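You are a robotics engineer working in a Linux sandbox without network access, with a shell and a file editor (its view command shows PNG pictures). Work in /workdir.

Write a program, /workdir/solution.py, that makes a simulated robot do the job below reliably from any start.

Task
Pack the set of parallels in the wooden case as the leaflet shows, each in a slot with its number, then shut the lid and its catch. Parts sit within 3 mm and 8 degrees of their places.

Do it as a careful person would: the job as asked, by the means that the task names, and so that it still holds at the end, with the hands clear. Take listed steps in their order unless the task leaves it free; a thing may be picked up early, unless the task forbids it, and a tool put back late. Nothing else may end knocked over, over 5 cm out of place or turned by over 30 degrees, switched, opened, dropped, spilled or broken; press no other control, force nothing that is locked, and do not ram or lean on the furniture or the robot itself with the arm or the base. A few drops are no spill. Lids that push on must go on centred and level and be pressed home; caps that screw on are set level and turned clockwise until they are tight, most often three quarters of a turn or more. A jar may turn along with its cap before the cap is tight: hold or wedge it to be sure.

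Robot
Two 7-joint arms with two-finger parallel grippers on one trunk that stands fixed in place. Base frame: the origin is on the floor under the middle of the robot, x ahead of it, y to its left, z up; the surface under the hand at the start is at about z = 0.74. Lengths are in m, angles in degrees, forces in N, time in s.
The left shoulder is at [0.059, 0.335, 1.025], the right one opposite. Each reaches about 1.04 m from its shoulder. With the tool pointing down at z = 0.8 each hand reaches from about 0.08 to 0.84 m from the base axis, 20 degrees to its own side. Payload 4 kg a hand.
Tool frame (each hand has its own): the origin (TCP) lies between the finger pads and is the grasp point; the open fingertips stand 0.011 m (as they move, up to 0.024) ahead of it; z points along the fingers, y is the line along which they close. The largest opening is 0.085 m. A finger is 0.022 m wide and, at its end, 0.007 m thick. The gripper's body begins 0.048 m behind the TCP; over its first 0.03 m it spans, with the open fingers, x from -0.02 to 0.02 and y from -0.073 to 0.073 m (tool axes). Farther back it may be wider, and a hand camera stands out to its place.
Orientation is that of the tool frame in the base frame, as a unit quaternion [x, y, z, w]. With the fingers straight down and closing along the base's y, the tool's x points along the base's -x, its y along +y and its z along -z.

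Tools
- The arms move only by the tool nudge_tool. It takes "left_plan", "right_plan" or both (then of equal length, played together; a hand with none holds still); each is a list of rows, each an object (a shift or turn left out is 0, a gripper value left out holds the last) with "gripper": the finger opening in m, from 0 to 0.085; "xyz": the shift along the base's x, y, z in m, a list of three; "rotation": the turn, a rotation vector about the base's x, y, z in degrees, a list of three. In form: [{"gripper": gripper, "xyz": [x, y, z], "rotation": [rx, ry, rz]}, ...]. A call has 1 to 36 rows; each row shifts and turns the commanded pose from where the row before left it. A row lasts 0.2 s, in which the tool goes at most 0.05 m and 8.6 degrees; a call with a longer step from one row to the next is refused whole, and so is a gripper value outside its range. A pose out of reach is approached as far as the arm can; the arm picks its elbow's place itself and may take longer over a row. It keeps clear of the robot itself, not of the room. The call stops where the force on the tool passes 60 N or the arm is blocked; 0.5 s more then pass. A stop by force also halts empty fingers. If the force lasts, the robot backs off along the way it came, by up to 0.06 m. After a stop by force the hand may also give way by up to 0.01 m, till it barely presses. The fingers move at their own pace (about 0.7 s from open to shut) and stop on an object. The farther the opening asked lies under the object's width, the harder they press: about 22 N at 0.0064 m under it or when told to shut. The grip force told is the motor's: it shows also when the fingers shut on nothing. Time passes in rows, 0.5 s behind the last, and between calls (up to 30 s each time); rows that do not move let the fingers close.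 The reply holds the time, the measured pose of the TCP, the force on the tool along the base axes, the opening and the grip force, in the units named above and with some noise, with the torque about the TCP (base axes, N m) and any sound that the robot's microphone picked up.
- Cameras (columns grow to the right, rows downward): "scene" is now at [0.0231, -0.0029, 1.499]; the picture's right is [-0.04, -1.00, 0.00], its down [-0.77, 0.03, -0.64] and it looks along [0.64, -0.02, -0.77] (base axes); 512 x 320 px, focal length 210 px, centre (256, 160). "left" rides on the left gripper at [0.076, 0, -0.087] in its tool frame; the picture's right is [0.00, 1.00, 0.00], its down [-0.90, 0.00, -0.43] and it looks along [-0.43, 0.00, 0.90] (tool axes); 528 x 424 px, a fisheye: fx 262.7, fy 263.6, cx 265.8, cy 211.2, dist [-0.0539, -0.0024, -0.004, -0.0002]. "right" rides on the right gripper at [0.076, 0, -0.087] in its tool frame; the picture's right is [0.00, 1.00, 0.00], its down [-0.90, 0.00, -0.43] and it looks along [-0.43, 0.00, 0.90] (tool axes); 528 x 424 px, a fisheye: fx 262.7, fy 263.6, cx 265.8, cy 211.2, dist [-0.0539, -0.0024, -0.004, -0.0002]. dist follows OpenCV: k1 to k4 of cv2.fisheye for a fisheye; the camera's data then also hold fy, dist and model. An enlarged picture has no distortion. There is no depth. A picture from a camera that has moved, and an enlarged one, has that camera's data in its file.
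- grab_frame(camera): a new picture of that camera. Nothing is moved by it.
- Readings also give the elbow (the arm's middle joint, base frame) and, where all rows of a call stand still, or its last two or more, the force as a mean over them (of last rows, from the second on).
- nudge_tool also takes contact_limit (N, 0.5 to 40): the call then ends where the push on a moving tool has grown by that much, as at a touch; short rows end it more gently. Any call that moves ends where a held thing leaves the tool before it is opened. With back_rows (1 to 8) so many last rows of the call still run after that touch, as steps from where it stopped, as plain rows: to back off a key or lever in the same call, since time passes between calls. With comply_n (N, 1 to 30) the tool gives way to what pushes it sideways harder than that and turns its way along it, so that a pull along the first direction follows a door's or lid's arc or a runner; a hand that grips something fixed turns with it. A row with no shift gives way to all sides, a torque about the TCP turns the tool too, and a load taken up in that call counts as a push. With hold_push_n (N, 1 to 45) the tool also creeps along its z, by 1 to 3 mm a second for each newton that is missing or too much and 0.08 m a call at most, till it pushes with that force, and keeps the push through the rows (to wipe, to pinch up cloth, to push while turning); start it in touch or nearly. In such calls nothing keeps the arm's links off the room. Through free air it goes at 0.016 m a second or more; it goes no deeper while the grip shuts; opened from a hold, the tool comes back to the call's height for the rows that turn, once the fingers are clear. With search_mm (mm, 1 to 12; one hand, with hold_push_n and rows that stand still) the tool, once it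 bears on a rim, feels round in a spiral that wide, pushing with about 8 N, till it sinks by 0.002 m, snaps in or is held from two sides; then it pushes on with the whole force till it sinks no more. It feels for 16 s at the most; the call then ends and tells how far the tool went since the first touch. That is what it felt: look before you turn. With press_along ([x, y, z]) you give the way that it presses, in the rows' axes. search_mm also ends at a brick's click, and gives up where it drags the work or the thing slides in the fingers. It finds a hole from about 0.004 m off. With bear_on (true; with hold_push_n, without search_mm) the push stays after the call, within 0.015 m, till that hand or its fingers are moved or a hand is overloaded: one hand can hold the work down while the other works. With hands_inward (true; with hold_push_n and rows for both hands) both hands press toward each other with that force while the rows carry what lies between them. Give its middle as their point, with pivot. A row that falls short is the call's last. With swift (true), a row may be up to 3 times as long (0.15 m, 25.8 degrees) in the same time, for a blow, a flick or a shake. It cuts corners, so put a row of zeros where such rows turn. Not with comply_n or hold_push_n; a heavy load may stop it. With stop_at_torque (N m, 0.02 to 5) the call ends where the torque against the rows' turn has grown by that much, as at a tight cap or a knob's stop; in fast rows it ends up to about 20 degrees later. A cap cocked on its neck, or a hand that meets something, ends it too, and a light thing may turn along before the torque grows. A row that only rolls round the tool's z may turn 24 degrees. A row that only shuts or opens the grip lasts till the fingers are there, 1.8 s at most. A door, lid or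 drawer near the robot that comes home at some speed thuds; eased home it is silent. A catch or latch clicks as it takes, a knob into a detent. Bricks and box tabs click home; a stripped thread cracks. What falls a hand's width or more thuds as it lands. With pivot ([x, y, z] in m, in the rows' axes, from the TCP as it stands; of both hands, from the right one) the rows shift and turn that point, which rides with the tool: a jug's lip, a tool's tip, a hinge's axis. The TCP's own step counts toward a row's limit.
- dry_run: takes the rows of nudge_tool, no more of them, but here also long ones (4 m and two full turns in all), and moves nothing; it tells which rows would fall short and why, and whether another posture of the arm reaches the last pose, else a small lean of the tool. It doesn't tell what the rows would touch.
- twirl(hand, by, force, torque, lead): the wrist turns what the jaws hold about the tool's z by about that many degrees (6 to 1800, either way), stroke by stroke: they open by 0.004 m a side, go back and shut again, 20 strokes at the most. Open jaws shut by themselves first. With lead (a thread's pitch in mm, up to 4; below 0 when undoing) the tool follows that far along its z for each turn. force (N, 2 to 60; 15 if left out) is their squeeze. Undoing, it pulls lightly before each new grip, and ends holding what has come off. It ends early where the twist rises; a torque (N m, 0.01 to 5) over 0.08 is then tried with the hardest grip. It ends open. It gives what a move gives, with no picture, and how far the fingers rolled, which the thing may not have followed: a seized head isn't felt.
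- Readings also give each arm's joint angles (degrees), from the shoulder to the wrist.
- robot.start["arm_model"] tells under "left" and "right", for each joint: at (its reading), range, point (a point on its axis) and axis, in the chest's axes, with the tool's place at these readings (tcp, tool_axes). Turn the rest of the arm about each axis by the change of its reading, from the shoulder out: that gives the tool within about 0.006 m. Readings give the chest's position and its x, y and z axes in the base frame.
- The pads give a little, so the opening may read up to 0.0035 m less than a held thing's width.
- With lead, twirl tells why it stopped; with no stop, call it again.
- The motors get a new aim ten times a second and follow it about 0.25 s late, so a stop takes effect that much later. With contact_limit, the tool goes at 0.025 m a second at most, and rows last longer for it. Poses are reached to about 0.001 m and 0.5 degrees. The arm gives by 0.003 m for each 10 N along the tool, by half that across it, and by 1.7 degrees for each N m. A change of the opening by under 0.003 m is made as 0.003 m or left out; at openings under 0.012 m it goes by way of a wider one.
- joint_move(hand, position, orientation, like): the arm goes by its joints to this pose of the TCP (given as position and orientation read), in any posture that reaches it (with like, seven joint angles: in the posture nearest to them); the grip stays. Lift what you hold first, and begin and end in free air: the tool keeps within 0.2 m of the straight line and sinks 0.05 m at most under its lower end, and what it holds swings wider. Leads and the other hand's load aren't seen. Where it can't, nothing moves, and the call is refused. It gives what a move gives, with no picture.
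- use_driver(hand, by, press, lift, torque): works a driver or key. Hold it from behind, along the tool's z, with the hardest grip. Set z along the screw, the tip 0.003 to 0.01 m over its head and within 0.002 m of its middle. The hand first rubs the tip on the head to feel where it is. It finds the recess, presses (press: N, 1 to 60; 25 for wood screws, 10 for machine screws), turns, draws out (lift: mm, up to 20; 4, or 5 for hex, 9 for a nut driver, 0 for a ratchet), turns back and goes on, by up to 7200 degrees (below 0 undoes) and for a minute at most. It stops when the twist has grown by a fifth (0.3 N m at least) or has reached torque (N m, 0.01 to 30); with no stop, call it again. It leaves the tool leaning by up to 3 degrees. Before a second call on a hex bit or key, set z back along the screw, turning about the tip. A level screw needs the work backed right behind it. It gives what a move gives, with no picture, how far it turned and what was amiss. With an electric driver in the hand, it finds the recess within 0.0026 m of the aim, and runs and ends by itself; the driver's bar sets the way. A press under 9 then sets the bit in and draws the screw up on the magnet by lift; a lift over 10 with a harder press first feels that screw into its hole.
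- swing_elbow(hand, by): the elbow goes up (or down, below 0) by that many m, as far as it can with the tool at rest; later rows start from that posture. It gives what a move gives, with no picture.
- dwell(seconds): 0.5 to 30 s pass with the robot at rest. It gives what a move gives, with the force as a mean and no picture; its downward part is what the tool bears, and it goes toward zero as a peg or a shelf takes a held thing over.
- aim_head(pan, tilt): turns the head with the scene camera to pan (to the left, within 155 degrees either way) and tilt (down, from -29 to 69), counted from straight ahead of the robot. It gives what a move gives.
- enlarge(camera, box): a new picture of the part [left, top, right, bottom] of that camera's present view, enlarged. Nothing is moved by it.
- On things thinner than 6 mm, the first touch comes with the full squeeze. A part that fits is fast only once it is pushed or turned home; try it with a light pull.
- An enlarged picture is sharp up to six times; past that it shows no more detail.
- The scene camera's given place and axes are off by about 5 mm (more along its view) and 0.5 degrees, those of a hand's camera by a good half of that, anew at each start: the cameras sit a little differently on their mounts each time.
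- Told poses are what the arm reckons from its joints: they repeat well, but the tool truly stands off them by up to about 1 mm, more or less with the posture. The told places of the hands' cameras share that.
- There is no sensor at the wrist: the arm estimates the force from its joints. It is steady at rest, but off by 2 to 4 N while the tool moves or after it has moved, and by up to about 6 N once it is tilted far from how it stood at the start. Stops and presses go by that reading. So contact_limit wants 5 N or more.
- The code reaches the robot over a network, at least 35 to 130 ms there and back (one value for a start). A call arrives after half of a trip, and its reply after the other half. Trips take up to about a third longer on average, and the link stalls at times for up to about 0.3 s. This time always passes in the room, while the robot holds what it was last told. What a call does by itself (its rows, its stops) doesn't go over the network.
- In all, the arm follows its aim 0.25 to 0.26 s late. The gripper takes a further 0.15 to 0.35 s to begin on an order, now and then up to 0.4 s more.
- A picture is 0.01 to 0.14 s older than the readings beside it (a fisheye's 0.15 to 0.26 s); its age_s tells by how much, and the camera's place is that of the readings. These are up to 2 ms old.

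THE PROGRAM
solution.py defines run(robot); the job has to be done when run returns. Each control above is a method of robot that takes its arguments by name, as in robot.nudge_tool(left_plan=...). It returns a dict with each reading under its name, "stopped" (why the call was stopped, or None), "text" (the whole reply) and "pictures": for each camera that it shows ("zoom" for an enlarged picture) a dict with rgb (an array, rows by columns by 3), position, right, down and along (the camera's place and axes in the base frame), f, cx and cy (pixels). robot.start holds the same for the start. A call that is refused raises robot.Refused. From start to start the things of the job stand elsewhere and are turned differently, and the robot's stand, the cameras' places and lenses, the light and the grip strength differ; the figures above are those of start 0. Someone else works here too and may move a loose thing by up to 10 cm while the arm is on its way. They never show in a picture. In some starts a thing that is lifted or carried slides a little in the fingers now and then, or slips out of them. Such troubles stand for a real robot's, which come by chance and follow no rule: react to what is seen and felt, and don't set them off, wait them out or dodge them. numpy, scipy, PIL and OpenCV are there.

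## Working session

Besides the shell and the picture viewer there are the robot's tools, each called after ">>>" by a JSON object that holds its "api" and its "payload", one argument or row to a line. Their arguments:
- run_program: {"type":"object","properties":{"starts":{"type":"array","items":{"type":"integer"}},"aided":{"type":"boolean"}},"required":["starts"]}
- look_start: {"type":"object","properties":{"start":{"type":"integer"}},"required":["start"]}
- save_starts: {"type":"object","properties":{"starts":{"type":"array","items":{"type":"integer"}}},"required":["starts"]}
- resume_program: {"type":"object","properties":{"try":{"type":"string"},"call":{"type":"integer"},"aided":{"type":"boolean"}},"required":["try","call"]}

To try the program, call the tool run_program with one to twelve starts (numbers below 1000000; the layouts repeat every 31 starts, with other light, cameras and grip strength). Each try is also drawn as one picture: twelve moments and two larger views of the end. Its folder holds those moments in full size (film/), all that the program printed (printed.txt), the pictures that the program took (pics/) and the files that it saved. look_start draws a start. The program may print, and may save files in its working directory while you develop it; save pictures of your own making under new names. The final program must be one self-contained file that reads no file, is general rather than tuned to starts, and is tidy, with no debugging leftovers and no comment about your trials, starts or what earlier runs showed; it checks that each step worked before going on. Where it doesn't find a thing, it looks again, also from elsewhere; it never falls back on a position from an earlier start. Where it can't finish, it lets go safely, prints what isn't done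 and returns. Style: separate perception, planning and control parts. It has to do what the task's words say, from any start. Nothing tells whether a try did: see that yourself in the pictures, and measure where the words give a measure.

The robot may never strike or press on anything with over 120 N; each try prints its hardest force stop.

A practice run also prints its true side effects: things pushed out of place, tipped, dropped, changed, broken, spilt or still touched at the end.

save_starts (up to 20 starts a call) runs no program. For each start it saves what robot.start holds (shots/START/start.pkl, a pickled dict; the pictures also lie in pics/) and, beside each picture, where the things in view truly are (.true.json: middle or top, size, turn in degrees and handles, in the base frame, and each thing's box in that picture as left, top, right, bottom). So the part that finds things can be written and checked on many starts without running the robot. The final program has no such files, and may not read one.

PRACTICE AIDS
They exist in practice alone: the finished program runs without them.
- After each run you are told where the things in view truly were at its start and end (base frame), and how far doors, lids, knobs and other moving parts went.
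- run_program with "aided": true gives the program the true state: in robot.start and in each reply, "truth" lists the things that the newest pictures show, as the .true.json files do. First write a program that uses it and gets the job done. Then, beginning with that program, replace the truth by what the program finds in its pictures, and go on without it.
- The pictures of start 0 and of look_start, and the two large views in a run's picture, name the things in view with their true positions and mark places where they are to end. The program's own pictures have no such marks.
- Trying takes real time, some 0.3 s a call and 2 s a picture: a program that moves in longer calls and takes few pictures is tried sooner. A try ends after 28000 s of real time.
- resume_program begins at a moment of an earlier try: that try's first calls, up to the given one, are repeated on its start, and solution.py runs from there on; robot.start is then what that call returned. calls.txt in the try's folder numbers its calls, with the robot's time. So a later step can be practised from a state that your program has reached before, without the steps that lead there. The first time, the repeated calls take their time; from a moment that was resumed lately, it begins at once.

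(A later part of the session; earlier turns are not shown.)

```bash
cd /workdir; cat src/22_plan_moves.py
```

```text
# ---- what stands on the bench ---------------------------------------------------------
@dataclass
class Bench:
    top: Box
    racks: list
    leaflets: list
    case: Frame
    parts: list = field(default_factory=list)
    lid: float = LID_OPEN
    former: list = field(default_factory=list)      # parts as they lay when they were taken

    def place_case(self, case):
        self.case = case
        for part in self.parts:
            if part.seat is not None:
                part.frame = case @ part.kind.seat(part.seat)

    def with_case_at(self, case):
        bench = replace(self, parts=[replace(part) for part in self.parts])
        bench.place_case(case)
        return bench

    def loose(self, *kinds):
        return [part for part in self.parts if part.seat is None and (not kinds or part.kind in kinds)]

    def packed(self, kind):
        return [part for part in self.parts if part.seat is not None and part.kind is kind]

    def count(self, kind):
        return sum(part.kind is kind for part in self.parts)

    def missing(self):
        """The kinds of block of which not all are known."""
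        return [kind for kind in (STONE, *PARALLELS.values()) if self.count(kind) < len(kind.seats)]

    def free_seats(self, kind):
        return sorted(set(range(len(kind.seats))) - {part.seat for part in self.packed(kind)})

    def take(self, part):
        """Strikes a part off; its place stays as a hint for searches."""
        self.parts.remove(part)
        self.former.append(part)

    def with_part_at(self, part, frame):
        return replace(self, parts=[p for p in self.parts if p is not part] + [Part(part.kind, frame)])

    def note(self, kind, frame):
        """Adds a part that was searched for; it may have come to rest in its seat."""
        for seat in self.free_seats(kind):
            place = self.case @ kind.seat(seat)
            ends = np.outer([-0.5, 0.5], [0, 0, 0] if kind.is_round else [kind.size[0], 0, 0])
            misses = [np.abs(like(ends) - place(ends)).max() for like in like_frames(kind, frame)]
            if min(misses) < 2 * MM and frame.R[2, 2] > np.cos(6 * DEG):
                return self.parts.append(Part(kind, place, seat))
        self.parts.append(Part(kind, frame, astray=True))

    def lid_boxes(self):
        return [box.grown(3 * MM) for box in lid_boxes(self.case, self.lid)]

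    def screens(self, without=None):
        """What may hide a part from a camera."""
        others = [part.box().grown(MM) for part in self.parts if part is not without]
        return self.lid_boxes() + self.leaflets + others

    def furniture(self):
        return self.fixtures() + [case_box(self.case)] + lid_boxes(self.case, self.lid)

    def fixtures(self):
        return [rack_box(rack) for rack in self.racks] + self.leaflets

    def boxes(self, without=None, lid=True, sunk=0.0):
        """Everything that a hand must keep clear of; the case and the racks maybe sunk a little."""
        (x, y, _), edge = self.top.frame.p, self.top.half[1] + 40 * MM
        floor = Frame.level(x, y, TABLE_Z)
        around = [Box.spanning(floor, [-self.top.half[0], -1, -0.2], [1, 1, 0]),
                  Box.spanning(floor, [-self.top.half[0], edge, 0], [1, 1, 0.08]),
                  Box.spanning(floor, [-self.top.half[0], -1, 0], [1, -edge, 0.08])]
        holders = [rack_box(rack.shifted(-sunk * UP)) for rack in self.racks]
        holders.append(case_box(self.case.shifted(-sunk * UP)))
        return (around + holders + self.leaflets + (self.lid_boxes() if lid else [])
                + [part.box() for part in self.parts if part is not without])

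    def hazard(self, points, scatter=12 * MM):
        """How bad it would be to drop a part at the points; best is low over the bare bench."""
        seated = [self.case.local(part.frame.p)[1] for part in self.parts
                  if part.seat is not None and part.kind not in (STONE, BOTTLE)]
        (x, y), height = CASE_HALF, points[..., 2] - TABLE_Z
        clutter = [(8, Box.spanning(self.case, [-x, min(seated + [y]), -1], [x, y, 1])),
                   (20, Box.spanning(self.case, [-x, y, -1], [x, y + 85 * MM, 1])),
                   (1, Box(self.case, np.r_[x, y, 1])), *[(15, box) for box in self.leaflets],
                   *[(4, Box(rack, np.array([RACK_SIZE[0] / 2, 50 * MM, 1]))) for rack in self.racks]]
        scatter = scatter + 0.15 * np.maximum(height - 0.05, 0)
        near = sum(weight * np.exp(-np.maximum(box.distance(points), 0) / (1.5 * scatter)) for weight, box in clutter)
        edge = 60 / (1 + np.exp(np.minimum(-self.top.distance(points) / scatter - 1.5, 20)))
        return near + edge + 30 * height + 150 * np.maximum(points[..., 0] - 0.76, 0)

    def gates(self):
        """Poses in which a hand may take a load past the ends of the open lid, but for their height."""
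        return np.array([np.r_[self.case([end * (CASE_HALF[0] + gap * MM), y * MM, 0.0]),
                               wrap(self.case.yaw, np.pi) + yaw * DEG, -end * lean * DEG * self.case.R[:2, 0]]
                         for end, gap, y, yaw, lean in itertools.product(
                             (-1, 1), (28, 40, 55, 75, 100), (30, 85, 150, 215), (-90, 0, 90), (0, 20, 40))])


def rack_box(rack):
    return Box(rack.shifted(-RACK_SIZE[2] / 2 * UP), RACK_SIZE / 2)


def leaflet_box(low, high):
    """The leaflet, which leans back from its foot, with the stand behind it."""
    foot = Frame(np.array([low[0], low[1], TABLE_Z]), turn([0.0, LEAFLET_LEAN, 0.0]))
    return Box.spanning(foot, [-6 * MM, -15 * MM, 0], [0.17, high[1] - low[1] + 0.15, LEAFLET_HEIGHT])


def lay_out(views, case):
    """The bench with its racks and leaflet, from wide pictures; the first two may be from anywhere."""
    lid = Box.spanning(lid_frame(case, LID_OPEN), [-CASE_HALF[0], -LID_LENGTH - HASP_LENGTH, 0],
                       [CASE_HALF[0], 0, LID_DEPTH])
    maps = [BenchMap(view, [box.grown(4 * MM) for box in (case_box(case), lid)]) for view in views]
    low, high = np.percentile(np.vstack([m.top() for m in maps[2:]]), [0.2, 99.8], axis=0)
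    top, racks = Box.spanning(Frame(np.zeros(3)), np.r_[low, 0], np.r_[high, 2]), []
    for _, rack in sorted((found for m in maps for found in m.racks()), key=lambda found: -found[0]):
        if all(np.linalg.norm(rack.p - other.p) > 0.1 for other in racks):
            racks.append(rack)
    feet = [foot for foot in (m.leaflet(top) for m in maps[2:]) if foot is not None]
    leaflets = [leaflet_box(*max(feet, key=lambda foot: foot[1][1] - foot[0][1]))] if feet else []
    log('LAY', low, high, [r.p for r in racks], feet[:1], case.p, case.yaw / DEG)
    return Bench(top, racks, leaflets, case)


# ---- taking and placing ---------------------------------------------------------------
LIFT = 27 * MM                      # how far over a loose part the fingers wait and lift it
HOVER, DOOR = 18 * MM, 55 * MM      # how far over its seat a part is looked at, and comes in
RELEASE_LEAN = 3 * DEG              # off a parallel's taller neighbour, for the fingers to open
NUDGE_GAP = 17 * MM                 # how far behind a part the fingertips come down to push it


@dataclass
class Grip:
    tool: Frame                     # in the part's frame
    width: float
    cost: float = 0.0
    play: float = 12 * MM           # how much wider than the part the fingers open

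    @property
    def opening(self):
        return min(self.width + min(self.play, 1.5 * self.width), FULL_OPENING)


@dataclass
class Move:
    reach: Reach
    part: Part
    grip: Grip
    start: Frame                    # the part's frame, turned the way in which it is gripped
    goal: Frame
    seat: int
    cost: float
    onward: 'Move' = None           # how the other arm takes the part over at the goal


@dataclass
class Nudge:
    reach: Reach
    part: Part
    tool: Frame                     # where the shut fingers come down
    shift: np.ndarray
    on_top: bool                    # whether they press on the part, or push it from behind
    cost: float


def cheapest(moves):
    usable = [move for move in moves if move is not None and np.isfinite(move.cost)]
    return min(usable, key=lambda move: move.cost, default=None)


def pinches(face, width, depth, leans, offsets, cost=0.0, most=20 * MM):
    """Grips on a face of a part, whose z points out; the tool leans in the plane of its pads."""
    for lean, offset in itertools.product(np.array(leans) * DEG, offsets):
        axes = turn([0.0, -lean, 0.0]) @ FINGERS_DOWN
        corner = FINGER_WIDTH / 2 * abs(np.sin(lean))
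        tip = np.array([offset, 0.0, max(-most, corner - depth)])
        yield Grip(face @ Frame(tip - tip_reach(width) * axes[:, 2], axes), width,
                   cost + (lean / (30 * DEG)) ** 2 * (1 if lean > 0 else 3) + (offset / (45 * MM)) ** 2)


def offsets_along(kind):
    return [0.0] if kind.is_round else np.array([0, -0.16, 0.16, -0.32, 0.32, -0.44, 0.44]) * kind.size[0]


def top_grips(kind, leans=range(-20, 41, 10), offsets=(0.0,)):
    """Grips in which a part can be put into its seat."""
    depth = CAP_HEIGHT - 3 * MM if kind.is_round else kind.height - RECESS_DEPTH - 1.5 * MM
    grips = list(pinches(Frame(np.zeros(3)), kind.top[1], depth, leans, offsets))
    if depth > 15 * MM:
        grips += pinches(Frame(np.zeros(3)), kind.top[1], depth, leans, offsets, 0.3, 12 * MM)
    return grips


def long_grips(kind):
    """Grips on both ends of the oilstone. It swivels in them at a touch, so they can't seat it."""
    top, depth = Frame.level(0, 0, 0, np.pi / 2), kind.height - RECESS_DEPTH - 1.5 * MM
    return list(pinches(top, kind.top[0], depth, range(-20, 51, 10), [0.0], 0.4)) if kind is STONE else []


def all_top_grips(kind):
    return top_grips(kind, range(-50, 51, 10), offsets_along(kind))


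def side_grips(part):
    """Grips on a part that lies on its side, or nearly; its frame is taken with y upward."""
    kind, (_, thickness, height) = part.kind, part.kind.size
    if kind.is_round:
        face = Frame(np.array([0, 5 * MM, 11 * MM - height]), np.eye(3)[:, [2, 0, 1]])
        ways = [(face, thickness, 14 * MM, 0.0)]
    else:
        middle, ways = Frame(-height / 2 * UP, turn([-np.pi / 2, 0.0, 0.0])), []
        slope = np.arctan2(part.frame.R[2, 2], abs(part.frame.R[2, 1]))
        for roll in {0.0, slope if abs(slope) < 38 * DEG else 0.0}:
            across, deep = np.abs(turn([roll, 0.0, 0.0])[1:, 1:]) @ [height, thickness]
            face = middle @ Frame(np.zeros(3), turn([roll, 0.0, 0.0])) @ Frame(deep / 2 * UP)
            ways += [(face, across, deep + more * MM, abs(roll) + 0.5 * (more < 0)) for more in (4, -0.3)]
    leans = (0, -10, 10, 20) if thickness < 5 * MM else (0, -15, 15, 30)
    grips = [grip for face, width, depth, cost in ways for yaw in (0, np.pi) for grip in
             pinches(face @ Frame.level(0, 0, 0, yaw), width, depth, leans, offsets_along(kind), cost, 35 * MM)]
    return grips + [replace(grip, play=5 * MM, cost=grip.cost + 1) for grip in grips]


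def end_grips(kind):
    """Grips by its faces on a block whose end points up."""
    end = Frame(np.array([kind.size[0], 0, -kind.height]) / 2, turn([0.0, np.pi / 2, 0.0]))
    return [grip for yaw in (0, np.pi) for grip in
            pinches(end @ Frame.level(0, 0, 0, yaw), kind.size[1], 25 * MM, range(-30, 31, 15), [0.0], 1.0)]


def like_frames(kind, frame):
    """The frames in which a part looks just as it does in this one."""
    return [frame @ Frame.level(0, 0, 0, a * DEG) for a in range(0, 360, 30 if kind.is_round else 180)]


def rate(reach, tools, shifts, balls, boxes):
    """A cost for each tool frame; infinite where the arm can't make all the shifts from it."""
    poses = np.array([reach.pose(tool) for tool in tools])
    paths = poses[:, None] + np.concatenate([shifts, 0 * shifts], axis=-1)
    slack = reach.slack(paths.reshape(-1, 6)).reshape(len(tools), -1).min(axis=1)
    costs = np.full(len(tools), np.inf)
    usable = np.flatnonzero((slack > -0.1) & (np.linalg.norm(poses[:, 4:], axis=1) < 70 * DEG))
    if len(usable):
        room = np.min([reach.clearance(poses, balls, boxes) for poses in paths[usable].swapaxes(0, 1)], 0)
        cost = 0.5 * np.exp(-slack[usable] / 0.4) + np.exp(-np.maximum(room, 0) / (4 * MM))
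        wound = np.abs(poses[usable, 3] - reach.outward(poses[usable]))
        costs[usable] = np.where(room > 0, cost + 0.04 * wound, np.inf)
    return costs


def best_turns(reach, kind, frame, grips, boxes, shifts=None):
    """For each grip the cheapest of a frame's likes, as (cost, frame)."""
    frames, best = like_frames(kind, frame), []
    for spans, group in itertools.groupby(grips, key=lambda grip: (grip.opening, grip.width)):
        group = list(group)
        tools = [like @ grip.tool for grip in group for like in frames]
        ways = ways_out(tools, [0, 15 * MM, 30 * MM]) if shifts is None else shifts
        costs = rate(reach, tools, ways, hand_balls(*spans), boxes).reshape(len(group), -1)
        best += [(row.min(), frames[row.argmin()]) for row in costs]
    return best


def takings(reach, bench, part, grips):
    return best_turns(reach, part.kind, part.frame, grips, bench.boxes(without=part))


def door_shift(case, goal):
    """From a seat to where the hand is free to rise, out from under the open lid."""
    return case.R @ np.array([0.0, min(0.0, 48 * MM - case.local(goal.p)[1]), DOOR])


def placings(reach, bench, part, goal, grips):
    door = door_shift(bench.case, goal) if case_box(bench.case).distance(goal.p) < 0.04 else DOOR * UP
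    shifts = np.array([0 * UP, HOVER * UP, (HOVER * UP + door) / 2, door])
    return best_turns(reach, part.kind, goal, grips, bench.boxes(without=part), shifts)


def way_in(kind, goal, end):
    """The frames by which a part enters its seat: over it, the corner at one end in, and level."""
    corner = np.array([end * kind.size[0] / 2, 0.0, -kind.height])

    def stage(inset, depth, rise):
        tilted = Frame(np.zeros(3)).turned([0.0, end * rise * MM / kind.size[0], 0.0], corner)
        return goal @ tilted.shifted([-end * inset * MM, 0.0, RECESS_DEPTH - depth * MM])

    if kind.is_round:
        return [stage(0, depth, 0) for depth in (-2.5, 2, 3, 3.5)]
    depth, push = (5, 2.2) if kind is STONE else (3.5, 1.2)
    return [stage(4, -2.5, 4 + depth), stage(4, depth, 4 + depth), stage(-push, depth, 4 + depth),
            stage(-1.2, 3.5, 0)]


def plan_insertion(reach, kind, goal, held):
    """The tool's frames on a held part's way in, by an end for which the arm has the range."""
    ways = [[stage @ held.inverse() for stage in way_in(kind, goal, end)] for end in (1, -1)]
    return max(ways, key=lambda tools: min(*reach.slack([reach.pose(tool) for tool in tools]), 0.3))


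def moves_between(reach, bench, parts, goals, grips):
    """The best move of one arm for each of some like parts to each goal: {seat: frame}."""
    ends = {seat: placings(reach, bench, parts[0], goal, grips) for seat, goal in goals.items()}
    for part in parts:
        starts = takings(reach, bench, part, grips)
        far = abs(part.frame.p[1] - reach.shoulder[1])
        for seat, end in ends.items():
            move = cheapest(Move(reach, part, grip, start, goal, seat, grip.cost + take + place + far)
                            for grip, (take, start), (place, goal) in zip(grips, starts, end))
            if move is not None:
                yield move


def seat_goals(bench, kind):
    """The frames of a kind's free seats, but for those on which something else lies."""
    goals = {seat: bench.case @ kind.seat(seat) for seat in bench.free_seats(kind)}
    others = [part.box() for part in bench.loose() if part.kind is not kind]
    return {seat: goal for seat, goal in goals.items()
            if all(box.distance(kind.box(goal).points(4 * MM)).min() > 0 for box in others)}


def plan_moves(reaches, bench, parts, grips):
    """The cheapest moves that bring some like parts, or one of them, into free seats."""
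    goals = seat_goals(bench, parts[0].kind)
    moves = [move for reach in reaches for move in moves_between(reach, bench, parts, goals, grips)]
    for count in range(min(len(parts), len(goals)), 0, -1):
        sets = [some for some in itertools.combinations(moves, count)
                if len({move.part for move in some}) == len({move.seat for move in some}) == count]
        if sets:
            return list(min(sets, key=lambda some: sum(move.cost for move in some)))
    return []


def go_straight(reaches, bench, kind):
    """Whether all loose parts of a kind can be brought straight to their seats."""
    parts = bench.loose(kind)
    return not parts or len(plan_moves(reaches, bench, parts, top_grips(kind))) == len(parts)


def on_bench(kind, frame):
    """The frame raised or lowered till the part touches the bench."""
    return frame.shifted((TABLE_Z - kind.box(frame).points()[:, 2].min()) * UP)


def on_its_side(kind, frame):
    """The frame in which a part lies on the bench, if it turns as little as need be."""
    frame = max(like_frames(kind, frame), key=lambda like: like.R[2, 1])
    return on_bench(kind, frame.turned(upturn(frame.R[:, 1]), kind.box(frame).frame.p))


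def free_spots(bench, kind, frame):
    """Frames in which to put a part down on the bench, tilted like a given one; the handiest first."""
    rest = on_bench(kind, frame).shifted(-kind.box(frame).frame.p * [1, 1, 0])
    spots = [Frame.level(x, y, 0.0, yaw * DEG) @ rest for x in np.arange(0.42, 0.8, 0.04)
             for y in np.arange(-0.48, 0.49, 0.04) for yaw in (0, 90, 180, 270)]
    points = np.array([kind.box(spot).points(25 * MM) for spot in spots])
    room = np.minimum(gaps(points, bench.boxes()[1:]), -bench.top.distance(points) - 30 * MM).min(axis=1)
    costs = [np.linalg.norm(spot.p - frame.p) + 2 * abs(spot.p[0] - 0.55) for spot in spots]
    return [spots[k] for k in np.argsort(costs + np.exp(-room / (25 * MM))) if room[k] > 25 * MM]


def plan_relay(reaches, bench, part):
    """A move to a free place on the bench, for a part that can't go straight into the case."""
    grips = all_top_grips(part.kind) + long_grips(part.kind)
    able = [reach for reach in reaches if np.isfinite(min(cost for cost, _ in takings(reach, bench, part, grips)))]
    for goal in free_spots(bench, part.kind, Frame(part.frame.p))[:32] if able else []:
        later = bench.with_part_at(part, goal)
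        if plan_moves(reaches, later, later.parts[-1:], top_grips(part.kind)):
            move = cheapest(m for reach in able for m in moves_between(reach, bench, [part], {None: goal}, grips))
            if move is not None:
                return move
    return None


def meeting_frames(bench, move):
    """Frames in the air for a held part, in which that hand and one on its top lean apart."""
    places = np.array(list(itertools.product((0.44, 0.52, 0.6), (-0.2, -0.1, 0, 0.1, 0.2),
                                             TABLE_Z + np.array([0.1, 0.15, 0.22, 0.3, 0.38]))))
    places = places[gaps(places, bench.boxes(without=move.part)) > 75 * MM]
    wrist = -move.grip.tool.R[:, 2]
    tilted = Frame(np.zeros(3), turn(upturn(unit(wrist + UP))))
    yaw = np.sign(move.reach.shoulder[1]) * np.pi / 2 - azimuth(tilted.R @ wrist)
    return [Frame.level(*place, yaw + more * DEG) @ tilted for place in places for more in range(-60, 61, 30)]


def plan_onward(taker, bench, move):
    """The same move ended in the air, with the way in which another arm takes over there."""
    part, kind, boxes = move.part, move.part.kind, bench.boxes(without=move.part)
    frames, grips = meeting_frames(bench, move), top_grips(kind, [0, 20], offsets_along(kind)[:5])
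    ends = {seat: placings(taker, bench, part, goal, grips) for seat, goal in seat_goals(bench, kind).items()}

    def costs(reach, grip):
        tools = [frame @ grip.tool for frame in frames]
        poses = np.array([reach.pose(tool) for tool in tools])
        righting = np.min([reach.slack(poses * [1, 1, 1, 1, k, k]) for k in np.arange(0, 1, 0.15)], axis=0)
        return (rate(reach, tools, ways_out(tools, [0, 40 * MM]), hand_balls(grip.opening), boxes)
                + 10 * (righting < 0))

    back = replace(grips[0], tool=Frame.level(0, 0, 0, np.pi) @ grips[0].tool)
    rough = (costs(move.reach, move.grip) + np.minimum(costs(taker, grips[0]), costs(taker, back))
             + [3 * (frame.p[2] - TABLE_Z) + np.linalg.norm(frame.p - part.frame.p) for frame in frames])
    for k in np.argsort(rough)[:min(6, np.isfinite(rough).sum())]:
        giver = move.reach.boxes(frames[k] @ move.grip.tool, move.grip.opening)
        starts = best_turns(taker, kind, frames[k], grips, boxes + giver)
        onward = cheapest(Move(taker, part, grip, start, goal, seat, grip.cost + 2 * take + place)
                          for seat, end in ends.items()
                          for grip, (take, start), (place, goal) in zip(grips, starts, end))
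        if onward is not None:
            return replace(move, goal=frames[k], cost=move.cost + rough[k] + onward.cost, onward=onward)
    return None


def plan_handover(reaches, bench, part):
    """A move that rights a lying part: one hand lifts it, and the other takes it by its top."""
    grips, plans = side_grips(part) + (end_grips(part.kind) if abs(part.frame.R[2, 0]) > 0.4 and not part.kind.is_round else []), []
    for giver, taker in (reaches, reaches[::-1]):
        moves = [Move(giver, part, grip, start, None, None, grip.cost + cost)
                 for grip, (cost, start) in zip(grips, takings(giver, bench, part, grips)) if np.isfinite(cost)]
        plans += [plan_onward(taker, bench, move) for move in sorted(moves, key=lambda move: move.cost)[:4]]
    return cheapest(plans)


def plan_rescue(reaches, bench, part):
    """A move, if there is any, that brings a part nearer to being packed, however it lies."""
    if part.frame.R[2, 2] < np.cos(55 * DEG):
        return plan_handover(reaches, bench, part)
    return (cheapest(plan_moves(reaches, bench, [part], all_top_grips(part.kind)))
            or plan_relay(reaches, bench, part) or plan_handover(reaches, bench, part))


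def fingertips_at(point, way):
    """Frames of the shut fingers, square to a way, with the lowest spot of their tips at a point."""
    yaws = azimuth(way) + np.arange(0, 360, 45) * DEG
    leans = [np.zeros(2)] + [lean * DEG * heading(yaw)[:2] for lean in (20, 40, 55) for yaw in yaws]
    return [Frame(point - axes @ np.r_[-np.tanh(10 * axes[2, :2]) * [11 * MM, 7 * MM], tip_reach(0.0)], axes)
            for axes in pose_axes([np.r_[point, yaw, lean] for yaw in yaws[::2] for lean in leans])]


def nudges(reaches, bench, part, shift):
    """Ways to shift a part with the shut fingers."""
    box, way, flatness = part.box(), unit(shift), abs(part.frame.R[2, 1])
    points, middle = box.points(5 * MM), box.frame.p
    ahead = (points - middle) @ way
    rear, behind = points[ahead < ahead.min() + 10 * MM, 2], middle + (ahead.min() - NUDGE_GAP) * way
    touches = [(np.r_[behind[:2], z], False, 1 - np.abs(way @ part.frame.R).max())
               for z in (rear.min() + 1.5 * MM, rear.max() - 8 * MM)]
    if flatness > 0.8 and not part.kind.is_round:
        eyes = middle + UP + np.outer([0, 0.4 * ahead.max()], way)
        touches += [(eye - box.entry(eye, -UP) * UP, True, 1 - flatness) for eye in eyes if box.hides(eye, eye - 2 * UP)]
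    for reach, (point, on_top, slant) in itertools.product(reaches, touches):
        tools, path = fingertips_at(point, way), np.linspace(0 * way, shift + (not on_top) * NUDGE_GAP * way, 7)
        costs = rate(reach, tools, np.vstack([path, path[::6] + LIFT * UP]), hand_balls(0.0),
                     bench.boxes(without=part)) + [1 + tool.R[2, 2] + 5 * slant for tool in tools]
        yield Nudge(reach, part, tools[costs.argmin()], path[-1], on_top, costs.min())


def plan_nudge(reaches, bench, part):
    """The shortest shove after which a hand can take a part; else one to a freer place; or None."""
    boxes, points = bench.boxes(without=part), part.box().points(10 * MM)
    lane = min(bench.parts, key=lambda other: (other is part, other.box().distance(points).min())).frame.yaw
    yaws = np.r_[part.frame.yaw + np.arange(0, 360, 30) * DEG, lane, lane + np.pi]

    def slides(shift):
        swept = points + np.linspace(0, 1, 20)[:, None, None] * shift
        return (all(box.distance(swept).min() > min(box.distance(points).min(), 0) - 1.5 * MM for box in boxes)
                and bench.top.distance(swept[-1]).max() < max(bench.top.distance(points).max(), -0.06))

    others = []
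    for length in (0.03, 0.05, 0.08, 0.13, 0.2):
        shoves = [cheapest(nudges(reaches, bench, part, shift))
                  for shift in (length * heading(yaw) for yaw in yaws) if slides(shift)]
        for shove in sorted(filter(None, shoves), key=lambda shove: shove.cost):
            frame = part.frame.shifted(0.8 * length * unit(shove.shift))
            middle = part.kind.box(frame).frame.p
            if gaps(np.r_[middle[:2], TABLE_Z + 5 * MM], bench.furniture()) > 0:
                frame = on_its_side(part.kind, frame)
            later = bench.with_part_at(part, frame)
            if plan_rescue(reaches, later, later.parts[-1]):
                return shove
            others.append(replace(shove, cost=bench.hazard(middle)))
    return cheapest(shove for shove in others if shove.cost < bench.hazard(part.box().frame.p))


def plan_next(reaches, bench, kind):
    """Moves, any of which may be the next, toward packing a kind; stray parts come first."""
    loose = bench.loose(kind)
    for parts in [[part] for part in loose if part.astray] + [[part for part in loose if not part.astray]]:
        upright = [part for part in parts if part.frame.R[2, 2] > np.cos(55 * DEG)]
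        moves = (upright and plan_moves(reaches, bench, upright, top_grips(kind))
                 or list(filter(None, (plan_rescue(reaches, bench, part) for part in parts))))
        if moves:
            return moves
    return list(filter(None, (plan_nudge(reaches, bench, part) for part in loose)))
```

```bash
cd /workdir; cat src/30_arm.py src/40_survey.py
```

```text
# ======================================================================================
# Control
# ======================================================================================
@contextmanager
def attempt():
    """Lets the work go on after a step that did not work."""
    try:
        yield
    except Trouble as trouble:
        print(f'Trouble: {trouble}.')
        log('TROUBLE', trouble)


class Arm:
    """One arm with its gripper and camera."""

    def __init__(self, robot, hand):
        self.robot, self.hand, self.reading = robot, hand, robot.start
        model = robot.start['arm_model'][hand]
        chest = Frame(np.array(robot.start['chest position']), np.array(robot.start['chest axes']).T)
        self.reach = Reach(chest(model['point'][1]))
        self.side = np.sign(self.reach.shoulder[1])
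        self.roll_sign = np.sign(np.dot(model['axis'][6], model['tool_axes'][2]))
        self.load = None                # the part in the fingers, in the tool's frame
        self.way_out = np.zeros(3)      # the shift that frees it from where it was taken
        self.clicks = 0
        self.opening = float(self.read('grip_width'))
        self.aim = self.measured_pose()
        self.mount, self.tint = Frame(np.zeros(3)), None
        self.first_view = self.view(robot.start['pictures'][hand])
        self.tint = self.first_view.tint = bench_tint(self.first_view)

    def read(self, name):
        return np.array(self.reading[f'{self.hand}_{name}'])

    @property
    def tool(self):
        return Frame(self.read('position'), Rotation.from_quat(self.read('orientation')).as_matrix())

    def measured_pose(self):
        roll = self.roll_sign * self.read('joint angles')[6] * DEG
        return frame_pose(self.tool, self.reach.outward(self.tool.p) - roll)

    def balls(self):
        points = np.zeros((0, 3)) if self.load is None else self.load.box().points(15 * MM)
        return np.vstack([hand_balls(self.opening), np.c_[points, np.zeros(len(points))]])

    # ---- moving ----
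    def play(self, poses, opening=None, **options):
        """Runs one row for each pose; tells whether it got to the end without a stop."""
        for first in range(0, len(poses), 36):
            part = np.vstack([self.aim, poses[first:first + 36]])
            axes = Rotation.from_matrix(pose_axes(part))
            turns = (axes[1:] * axes[:-1].inv()).as_rotvec(degrees=True)
            rows = [{'xyz': shift.tolist(), 'rotation': spin.tolist()}
                    for shift, spin in zip(np.diff(part[:, :3], axis=0), turns)]
            if opening is not None and first == 0:
                self.opening = rows[0]['gripper'] = float(opening)
            self.reading = self.robot.nudge_tool(**{f'{self.hand}_plan': rows}, **options)
            log(reply=self.reading, arm=self)
            self.clicks += 'click' in self.reading['text']
            stopped = self.reading['stopped'] or 'out of reach' in self.reading['text']
            self.aim = frame_pose(self.tool, self.measured_pose()[3]) if stopped else part[-1]
            self.feel_load()
            if stopped:
                return False
        return True

    def feel_load(self):
        if self.load is not None and self.read('grip_width') < self.opening - 2.5 * MM:
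            kind = self.load.kind
            self.release(self.opening + 3 * MM)
            raise Lost(kind, self.tool.p, 'slipped out of the fingers')

    def rows_through(self, poses, speed):
        """Row poses along straight lines through the poses, eased at every corner."""
        rows, start = [], self.aim
        for goal in poses:
            d = goal - start
            count = max(np.linalg.norm(d[:3]) / (0.2 * speed),
                        (abs(d[3]) + np.linalg.norm(d[4:])) / (8 * DEG))
            count = int(np.ceil(count)) + 1
            pace = np.minimum(np.minimum(np.arange(count), np.arange(count)[::-1]) + 1, 2.0)
            rows.extend(start + np.cumsum(pace)[:, None] / pace.sum() * d)
            start = goal
        return rows

    def follow(self, poses, speed=0.2, opening=None, rest=0, **options):
        rows = self.rows_through(poses, speed)
        return self.play(np.array(rows + rows[-1:] * rest), opening, **options)

    def steer(self, frames, speed=0.05, **options):
        """Takes the tool through nearby frames, making up for how far it lags behind its aim."""
        lag = self.aim - frame_pose(self.tool, self.aim[3])
        return self.follow([frame_pose(f, self.aim[3]) + lag for f in frames], speed, **options)

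    def sweep(self, frames, **options):
        """Takes the tool along a curve without halting, one row to a frame."""
        lag = self.aim - frame_pose(self.tool, self.aim[3])
        return self.play(np.array([frame_pose(f, self.aim[3]) + lag for f in frames + frames[-1:]]), **options)

    def shift(self, by, speed=0.08, **options):
        return self.follow([self.aim + np.r_[by, 0, 0, 0]], speed, **options)

    def travel(self, goal, boxes, opening=None, rest=0, **care):
        """Goes to a pose through free air, first drawing out what it has just taken."""
        start, self.way_out = self.aim + np.r_[self.way_out, 0, 0, 0], np.zeros(3)
        balls = self.balls() if opening is None else np.vstack([self.balls(), hand_balls(opening)])
        route = find_route(self.reach, start, goal, balls, boxes, **care)
        if pose_distance(self.aim, start) > 0:
            self.follow([start], 0.08)
        self.raise_elbow()
        if not self.follow(route, 0.2 if self.load is None else 0.15, opening, rest):
            raise Trouble(f'the {self.hand} arm was stopped on its way')
        self.raise_elbow()

    def raise_elbow(self):
        poses = self.aim[None]
        sag = self.reach.joints(poses, pose_axes(poses))[0][0, 2] - self.read('elbow')[2]
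        if sag > 0.03:
            self.reading = self.robot.swing_elbow(hand=self.hand, by=float(sag))
            log('  elbow', self.hand, sag)
            self.feel_load()

    def is_twisted(self):
        """Whether the shoulder or the wrist is turned back to front, which leaves little range."""
        angles = self.read('joint angles')
        return abs(angles[0]) > 90 or abs(angles[4]) > 150 or angles[5] < 0

    def untwist(self):
        if self.is_twisted() and self.load is None:
            like = [0, 20, 0, 85, 0, 75, float(self.read('joint angles')[6])]
            self.reading = self.robot.joint_move(hand=self.hand, position=self.tool.p.tolist(),
                                                 orientation=self.read('orientation').tolist(), like=like)
            log('UNTWIST', self.reading['text'])
            self.aim = self.measured_pose()

    # ---- gripping ----
    def pinch(self, width):
        """Shuts the fingers, and tells whether they hold something of that width."""
        self.play(np.array([self.aim] * 2), 0.0)
        self.opening = float(self.read('grip_width'))
        log('  pinch', self.opening, self.read('wrist_force'))
        return abs(self.opening - width) < 2 * MM

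    def release(self, opening):
        self.load = None
        self.play(np.array([self.aim] * 2), opening)

    # ---- looking ----
    def view(self, picture):
        """A view of a picture just taken, its camera's place reckoned from this arm's tool."""
        axes = np.array([picture['right'], picture['down'], picture['along']]).T @ CAMERA_AXES.T
        log(picture=picture, arm=self)
        return View({**picture, 'position': self.tool.p + axes @ CAMERA_PLACE}, self.mount, self.tint,
                    finger_boxes(self.tool, self.opening))

    def look(self):
        return self.view(self.robot.grab_frame(camera=self.hand)['pictures'][self.hand])

    def zoom(self, points):
        """An enlarged picture of the points."""
        camera = self.tool @ Frame(CAMERA_PLACE, CAMERA_AXES) @ self.mount
        pixels = self.first_view.pixels(camera.local(points))
        size = np.array(self.first_view.rgb.shape[1::-1])
        low, high = np.clip(pixels.min(axis=0), 0, size), np.clip(pixels.max(axis=0), 0, size)
        half = np.clip((high - low).max() / 2 + 4, 70, size.min() / 2 - 1)
        middle = np.clip((low + high) / 2, half, size - half)
        box = [int(v) for v in np.r_[middle - half, middle + half]]
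        return self.view(self.robot.enlarge(camera=self.hand, box=box)['pictures']['zoom'])


class Scout:
    """Moves the hands' cameras about to find out where things are."""

    def __init__(self, robot):
        self.arms = [Arm(robot, 'left'), Arm(robot, 'right')]
        self.reaches = [arm.reach for arm in self.arms]
        self.bench = None

    # ---- sharing the room ----
    def other(self, arm):
        return self.arms[1 - self.arms.index(arm)]

    def boxes_for(self, arm):
        """All that an arm must keep clear of, the other arm with its load too."""
        other = self.other(arm)
        load = [] if other.load is None else [other.load.kind.box(other.tool @ other.load.frame)]
        return self.bench.boxes() + other.reach.boxes(other.tool, other.opening) + load

    def rest(self, arm):
        pose = np.array([0.42, 0.48 * arm.side, TABLE_Z + 0.33, 0.0, 0.0, 0.0])
        if pose_distance(arm.aim, pose) > 0.02:
            arm.travel(pose, self.boxes_for(arm))
        arm.untwist()

    def use(self, arm):
        """Takes the other arm out of this one's way."""
        self.rest(self.other(arm))
        if arm.is_twisted() and arm.load is None:
            self.rest(arm)
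        return arm

    def arm_of(self, reach):
        return self.use(self.arms[self.reaches.index(reach)])

    def nearest_arm(self, point):
        return min(self.arms, key=lambda arm: abs(point[1] - arm.reach.shoulder[1]))

    def overlook(self, arm, x, y):
        """The pose that puts a hand's camera high over a place of the bench."""
        eye = np.array([x, y, TABLE_Z + 0.45])
        pose = np.r_[eye, 0.0, 20 * DEG * heading(arm.reach.outward(eye))[:2]]
        pose[:3] -= pose_axes(pose)[0] @ CAMERA_PLACE
        return pose

    def close_views(self, arm, points, eyes, yaws=None):
        """Up to four enlarged pictures of the points, each from another place."""
        boxes, tried = self.bench.boxes(), []
        for pose in vantages(arm.reach, arm.aim, points, eyes, arm.balls(), boxes,
                             self.bench.lid_boxes(), yaws):
            eye = pose_frame(pose)(CAMERA_PLACE)
            if all(np.linalg.norm((eye - other)[:2]) > 0.055 for other in tried):
                tried.append(eye)
                self.use(arm).travel(pose, boxes, rest=2)
                yield arm.zoom(points)
            if len(tried) == 4:
                return

    # ---- the first look round ----
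    def survey(self):
        views = [arm.first_view for arm in self.arms]
        for arm in self.arms:
            arm.follow([np.r_[arm.aim[:2], TABLE_Z + 0.4, arm.aim[3:]]])
            arm.untwist()
            arm.follow([self.overlook(arm, 0.65, 0.33 * arm.side)], rest=1)
            views.append(arm.look())
        left = self.arms[0]
        for x, y in ((0.68, 0.03), (0.76, 0.1), (0.6, 0.0)):
            left.follow([self.overlook(left, x, y)], rest=1)
            views.append(left.look())
            case = find_case(views[-1])
            if case is not None:
                break
        else:
            raise Trouble('the case was not found')
        self.bench = lay_out(views, case)
        for view in self.wide_views(case.p) if len(self.bench.racks) < 2 else ():
            views.append(view)
            self.bench = lay_out(views, case)
            if len(self.bench.racks) > 1:
                break
        for arm in self.arms:
            self.calibrate(arm)
        self.read_racks()
        for kind in (STONE, BOTTLE):
            with attempt():
                self.search(kind, views=views)

    def calibrate(self, arm):
        """Finds how a hand's camera sits on its mount, by the case as seen from two sides."""
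        views, cases = [], []
        for side in (1, -1, 1, -1):
            case = self.bench.case
            points, eyes = case(1.15 * ARROWS[[0, 7, 24, 31]]), eyes_over(case.p, 0.2)
            yaws = arm.reach.outward(case.p) + side * np.arange(70, 111, 20) * DEG
            view = next(self.close_views(arm, points, eyes, yaws), None)
            if view is not None:
                _, rough = match_case(view, case, 0.16, np.arange(-2, 3) * DEG, MM)
                views.append(view)
                cases.append(refine_case(view, rough, rough.p, [], calibrated=False))
            if view is None or cases[-1] is None:
                self.find_case_again(arm)
                views, cases = [], []
            if len(views) == 2:
                arm.mount, case = fit_mount(views, cases)
                log('CAL', arm.hand, arm.mount.p / MM, Rotation.from_matrix(arm.mount.R).as_rotvec(degrees=True), case.p, case.yaw / DEG)
                return self.bench.place_case(case)
        raise Trouble('the case could not be seen closely')

    def read_racks(self):
        """Notes the parallels that stand in the racks."""
        found = []
        for rack in self.bench.racks:
            top, best = rack.shifted(20 * MM * UP), []
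            points = Box(top, np.array([0.13, 0.055, 0.0])).points()
            for view in self.close_views(self.nearest_arm(rack.p), points, eyes_over(top.p, 0.24)):
                best = max(best, find_parallels(view, rack), key=len)
                if len(best) == len(SIZES):
                    break
            found += best
        self.bench.parts += name_parallels(found)
        log('RACK', [(p.kind.name[:2], (p.frame.p[:2] / MM).round().tolist()) for p in self.bench.parts])

    # ---- looking again ----
    def find_case_again(self, arm):
        last = self.bench.case.p
        for shift in (0, 0, 0), (0.06, 0.06, 0), (-0.06, -0.06, 0):
            self.use(arm).travel(self.overlook(arm, *(last + shift)[:2]), self.bench.boxes(), rest=2)
            case = find_case(arm.look())
            log('CASE AGAIN', show(case and self.bench.case.inverse() @ case))
            if case is not None:
                return self.bench.place_case(case)
        raise Trouble('the case was not found again')

    def wide_views(self, near):
        """Pictures from high over the bench, the first of them near a point."""
        places = [np.array([x, y]) for x in (0.55, 0.75) for y in (-0.3, -0.1, 0.1, 0.3)]
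        for place in sorted(places, key=lambda place: np.linalg.norm(place - near[:2])):
            arm = self.use(self.nearest_arm(place))
            arm.travel(self.overlook(arm, *place), self.bench.boxes(), rest=2)
            yield arm.look()

    def likely_places(self, kind, near, views):
        """Points near which a part may be: where it was lost, and where its colour shows."""
        bench = self.bench
        if near is not None:
            yield near
        screens = bench.screens() + ([] if kind in (STONE, BOTTLE) else [case_box(bench.case).grown(5 * MM)])
        for some in itertools.chain([views], ([view] for view in self.wide_views(bench.case.p if near is None else near))):
            spots = [spot for view in some for spot in sightings(view, kind, bench.top, screens)]
            log('SPOTS', kind.name, [(p[:2].round(3).tolist(), round(a * 1e6)) for p, a in spots])
            yield from (point for point, _ in sorted(spots, key=lambda spot: -spot[1])[:2])
        yield from bench.case(rectangle(*INSERT_HALF / 2))

    def search(self, kind, near=None, views=()):
        """Finds a part of a kind that is not where it was last seen, and notes it."""
        known, tried = self.bench.count(kind), []
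        for point in self.likely_places(kind, near, views):
            if all(np.linalg.norm((point - other)[:2]) > 0.03 for other in tried):
                tried.append(point)
                leads = [part.box().frame.p for part in self.examine(kind, point)]
                for lead in [lead for lead in leads if np.linalg.norm((lead - point)[:2]) > 0.045][:1]:
                    self.examine(kind, lead)
                if self.bench.count(kind) > known:
                    return
        raise Trouble(f'the {kind.name} was not found')

    def views_around(self, point):
        """Enlarged pictures of a place on the bench from several sides."""
        point, arm, views = np.r_[point[:2], INSERT_Z], self.nearest_arm(point), []
        for arm in (arm, self.other(arm)):
            if len(views) < 3:
                views += self.close_views(arm, point + rectangle(0.09, 0.09), eyes_around(point, 0.2))
        return views

    def examine(self, kind, point):
        """Notes the parts that have turned up or moved near a point, and returns them."""
        bench, views = self.bench, self.views_around(point)
        if len(views) < 2:
            return []
        moved = seem_moved(views, bench)
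        strays = [part for part in bench.loose() if part.astray and part not in moved
                  and part.kind is kind and np.linalg.norm((part.box().frame.p - point)[:2]) < 10 * MM]
        for part in moved + strays:
            bench.take(part)
        count = len(bench.parts)
        bottle = find_bottle(views, point, bench.screens()) if kind is BOTTLE else None
        if bottle is not None:
            bench.note(BOTTLE, bottle)
        for part in iter(partial(find_block, views, bench), None):
            bench.note(part.kind, part.frame)
        found = bench.parts[count:]
        bench.parts += [part for part in moved if part.kind in bench.missing() and not any(
            new.kind is part.kind and new.box().distance(part.frame.p) < 0.03 for new in found)]
        log('FOUND', kind.name, 'near', point[:2], len(views), 'moved', [p.kind.name[:2] for p in moved], found=found)
        return sorted(found + moved, key=lambda part: part.kind is not kind)
```

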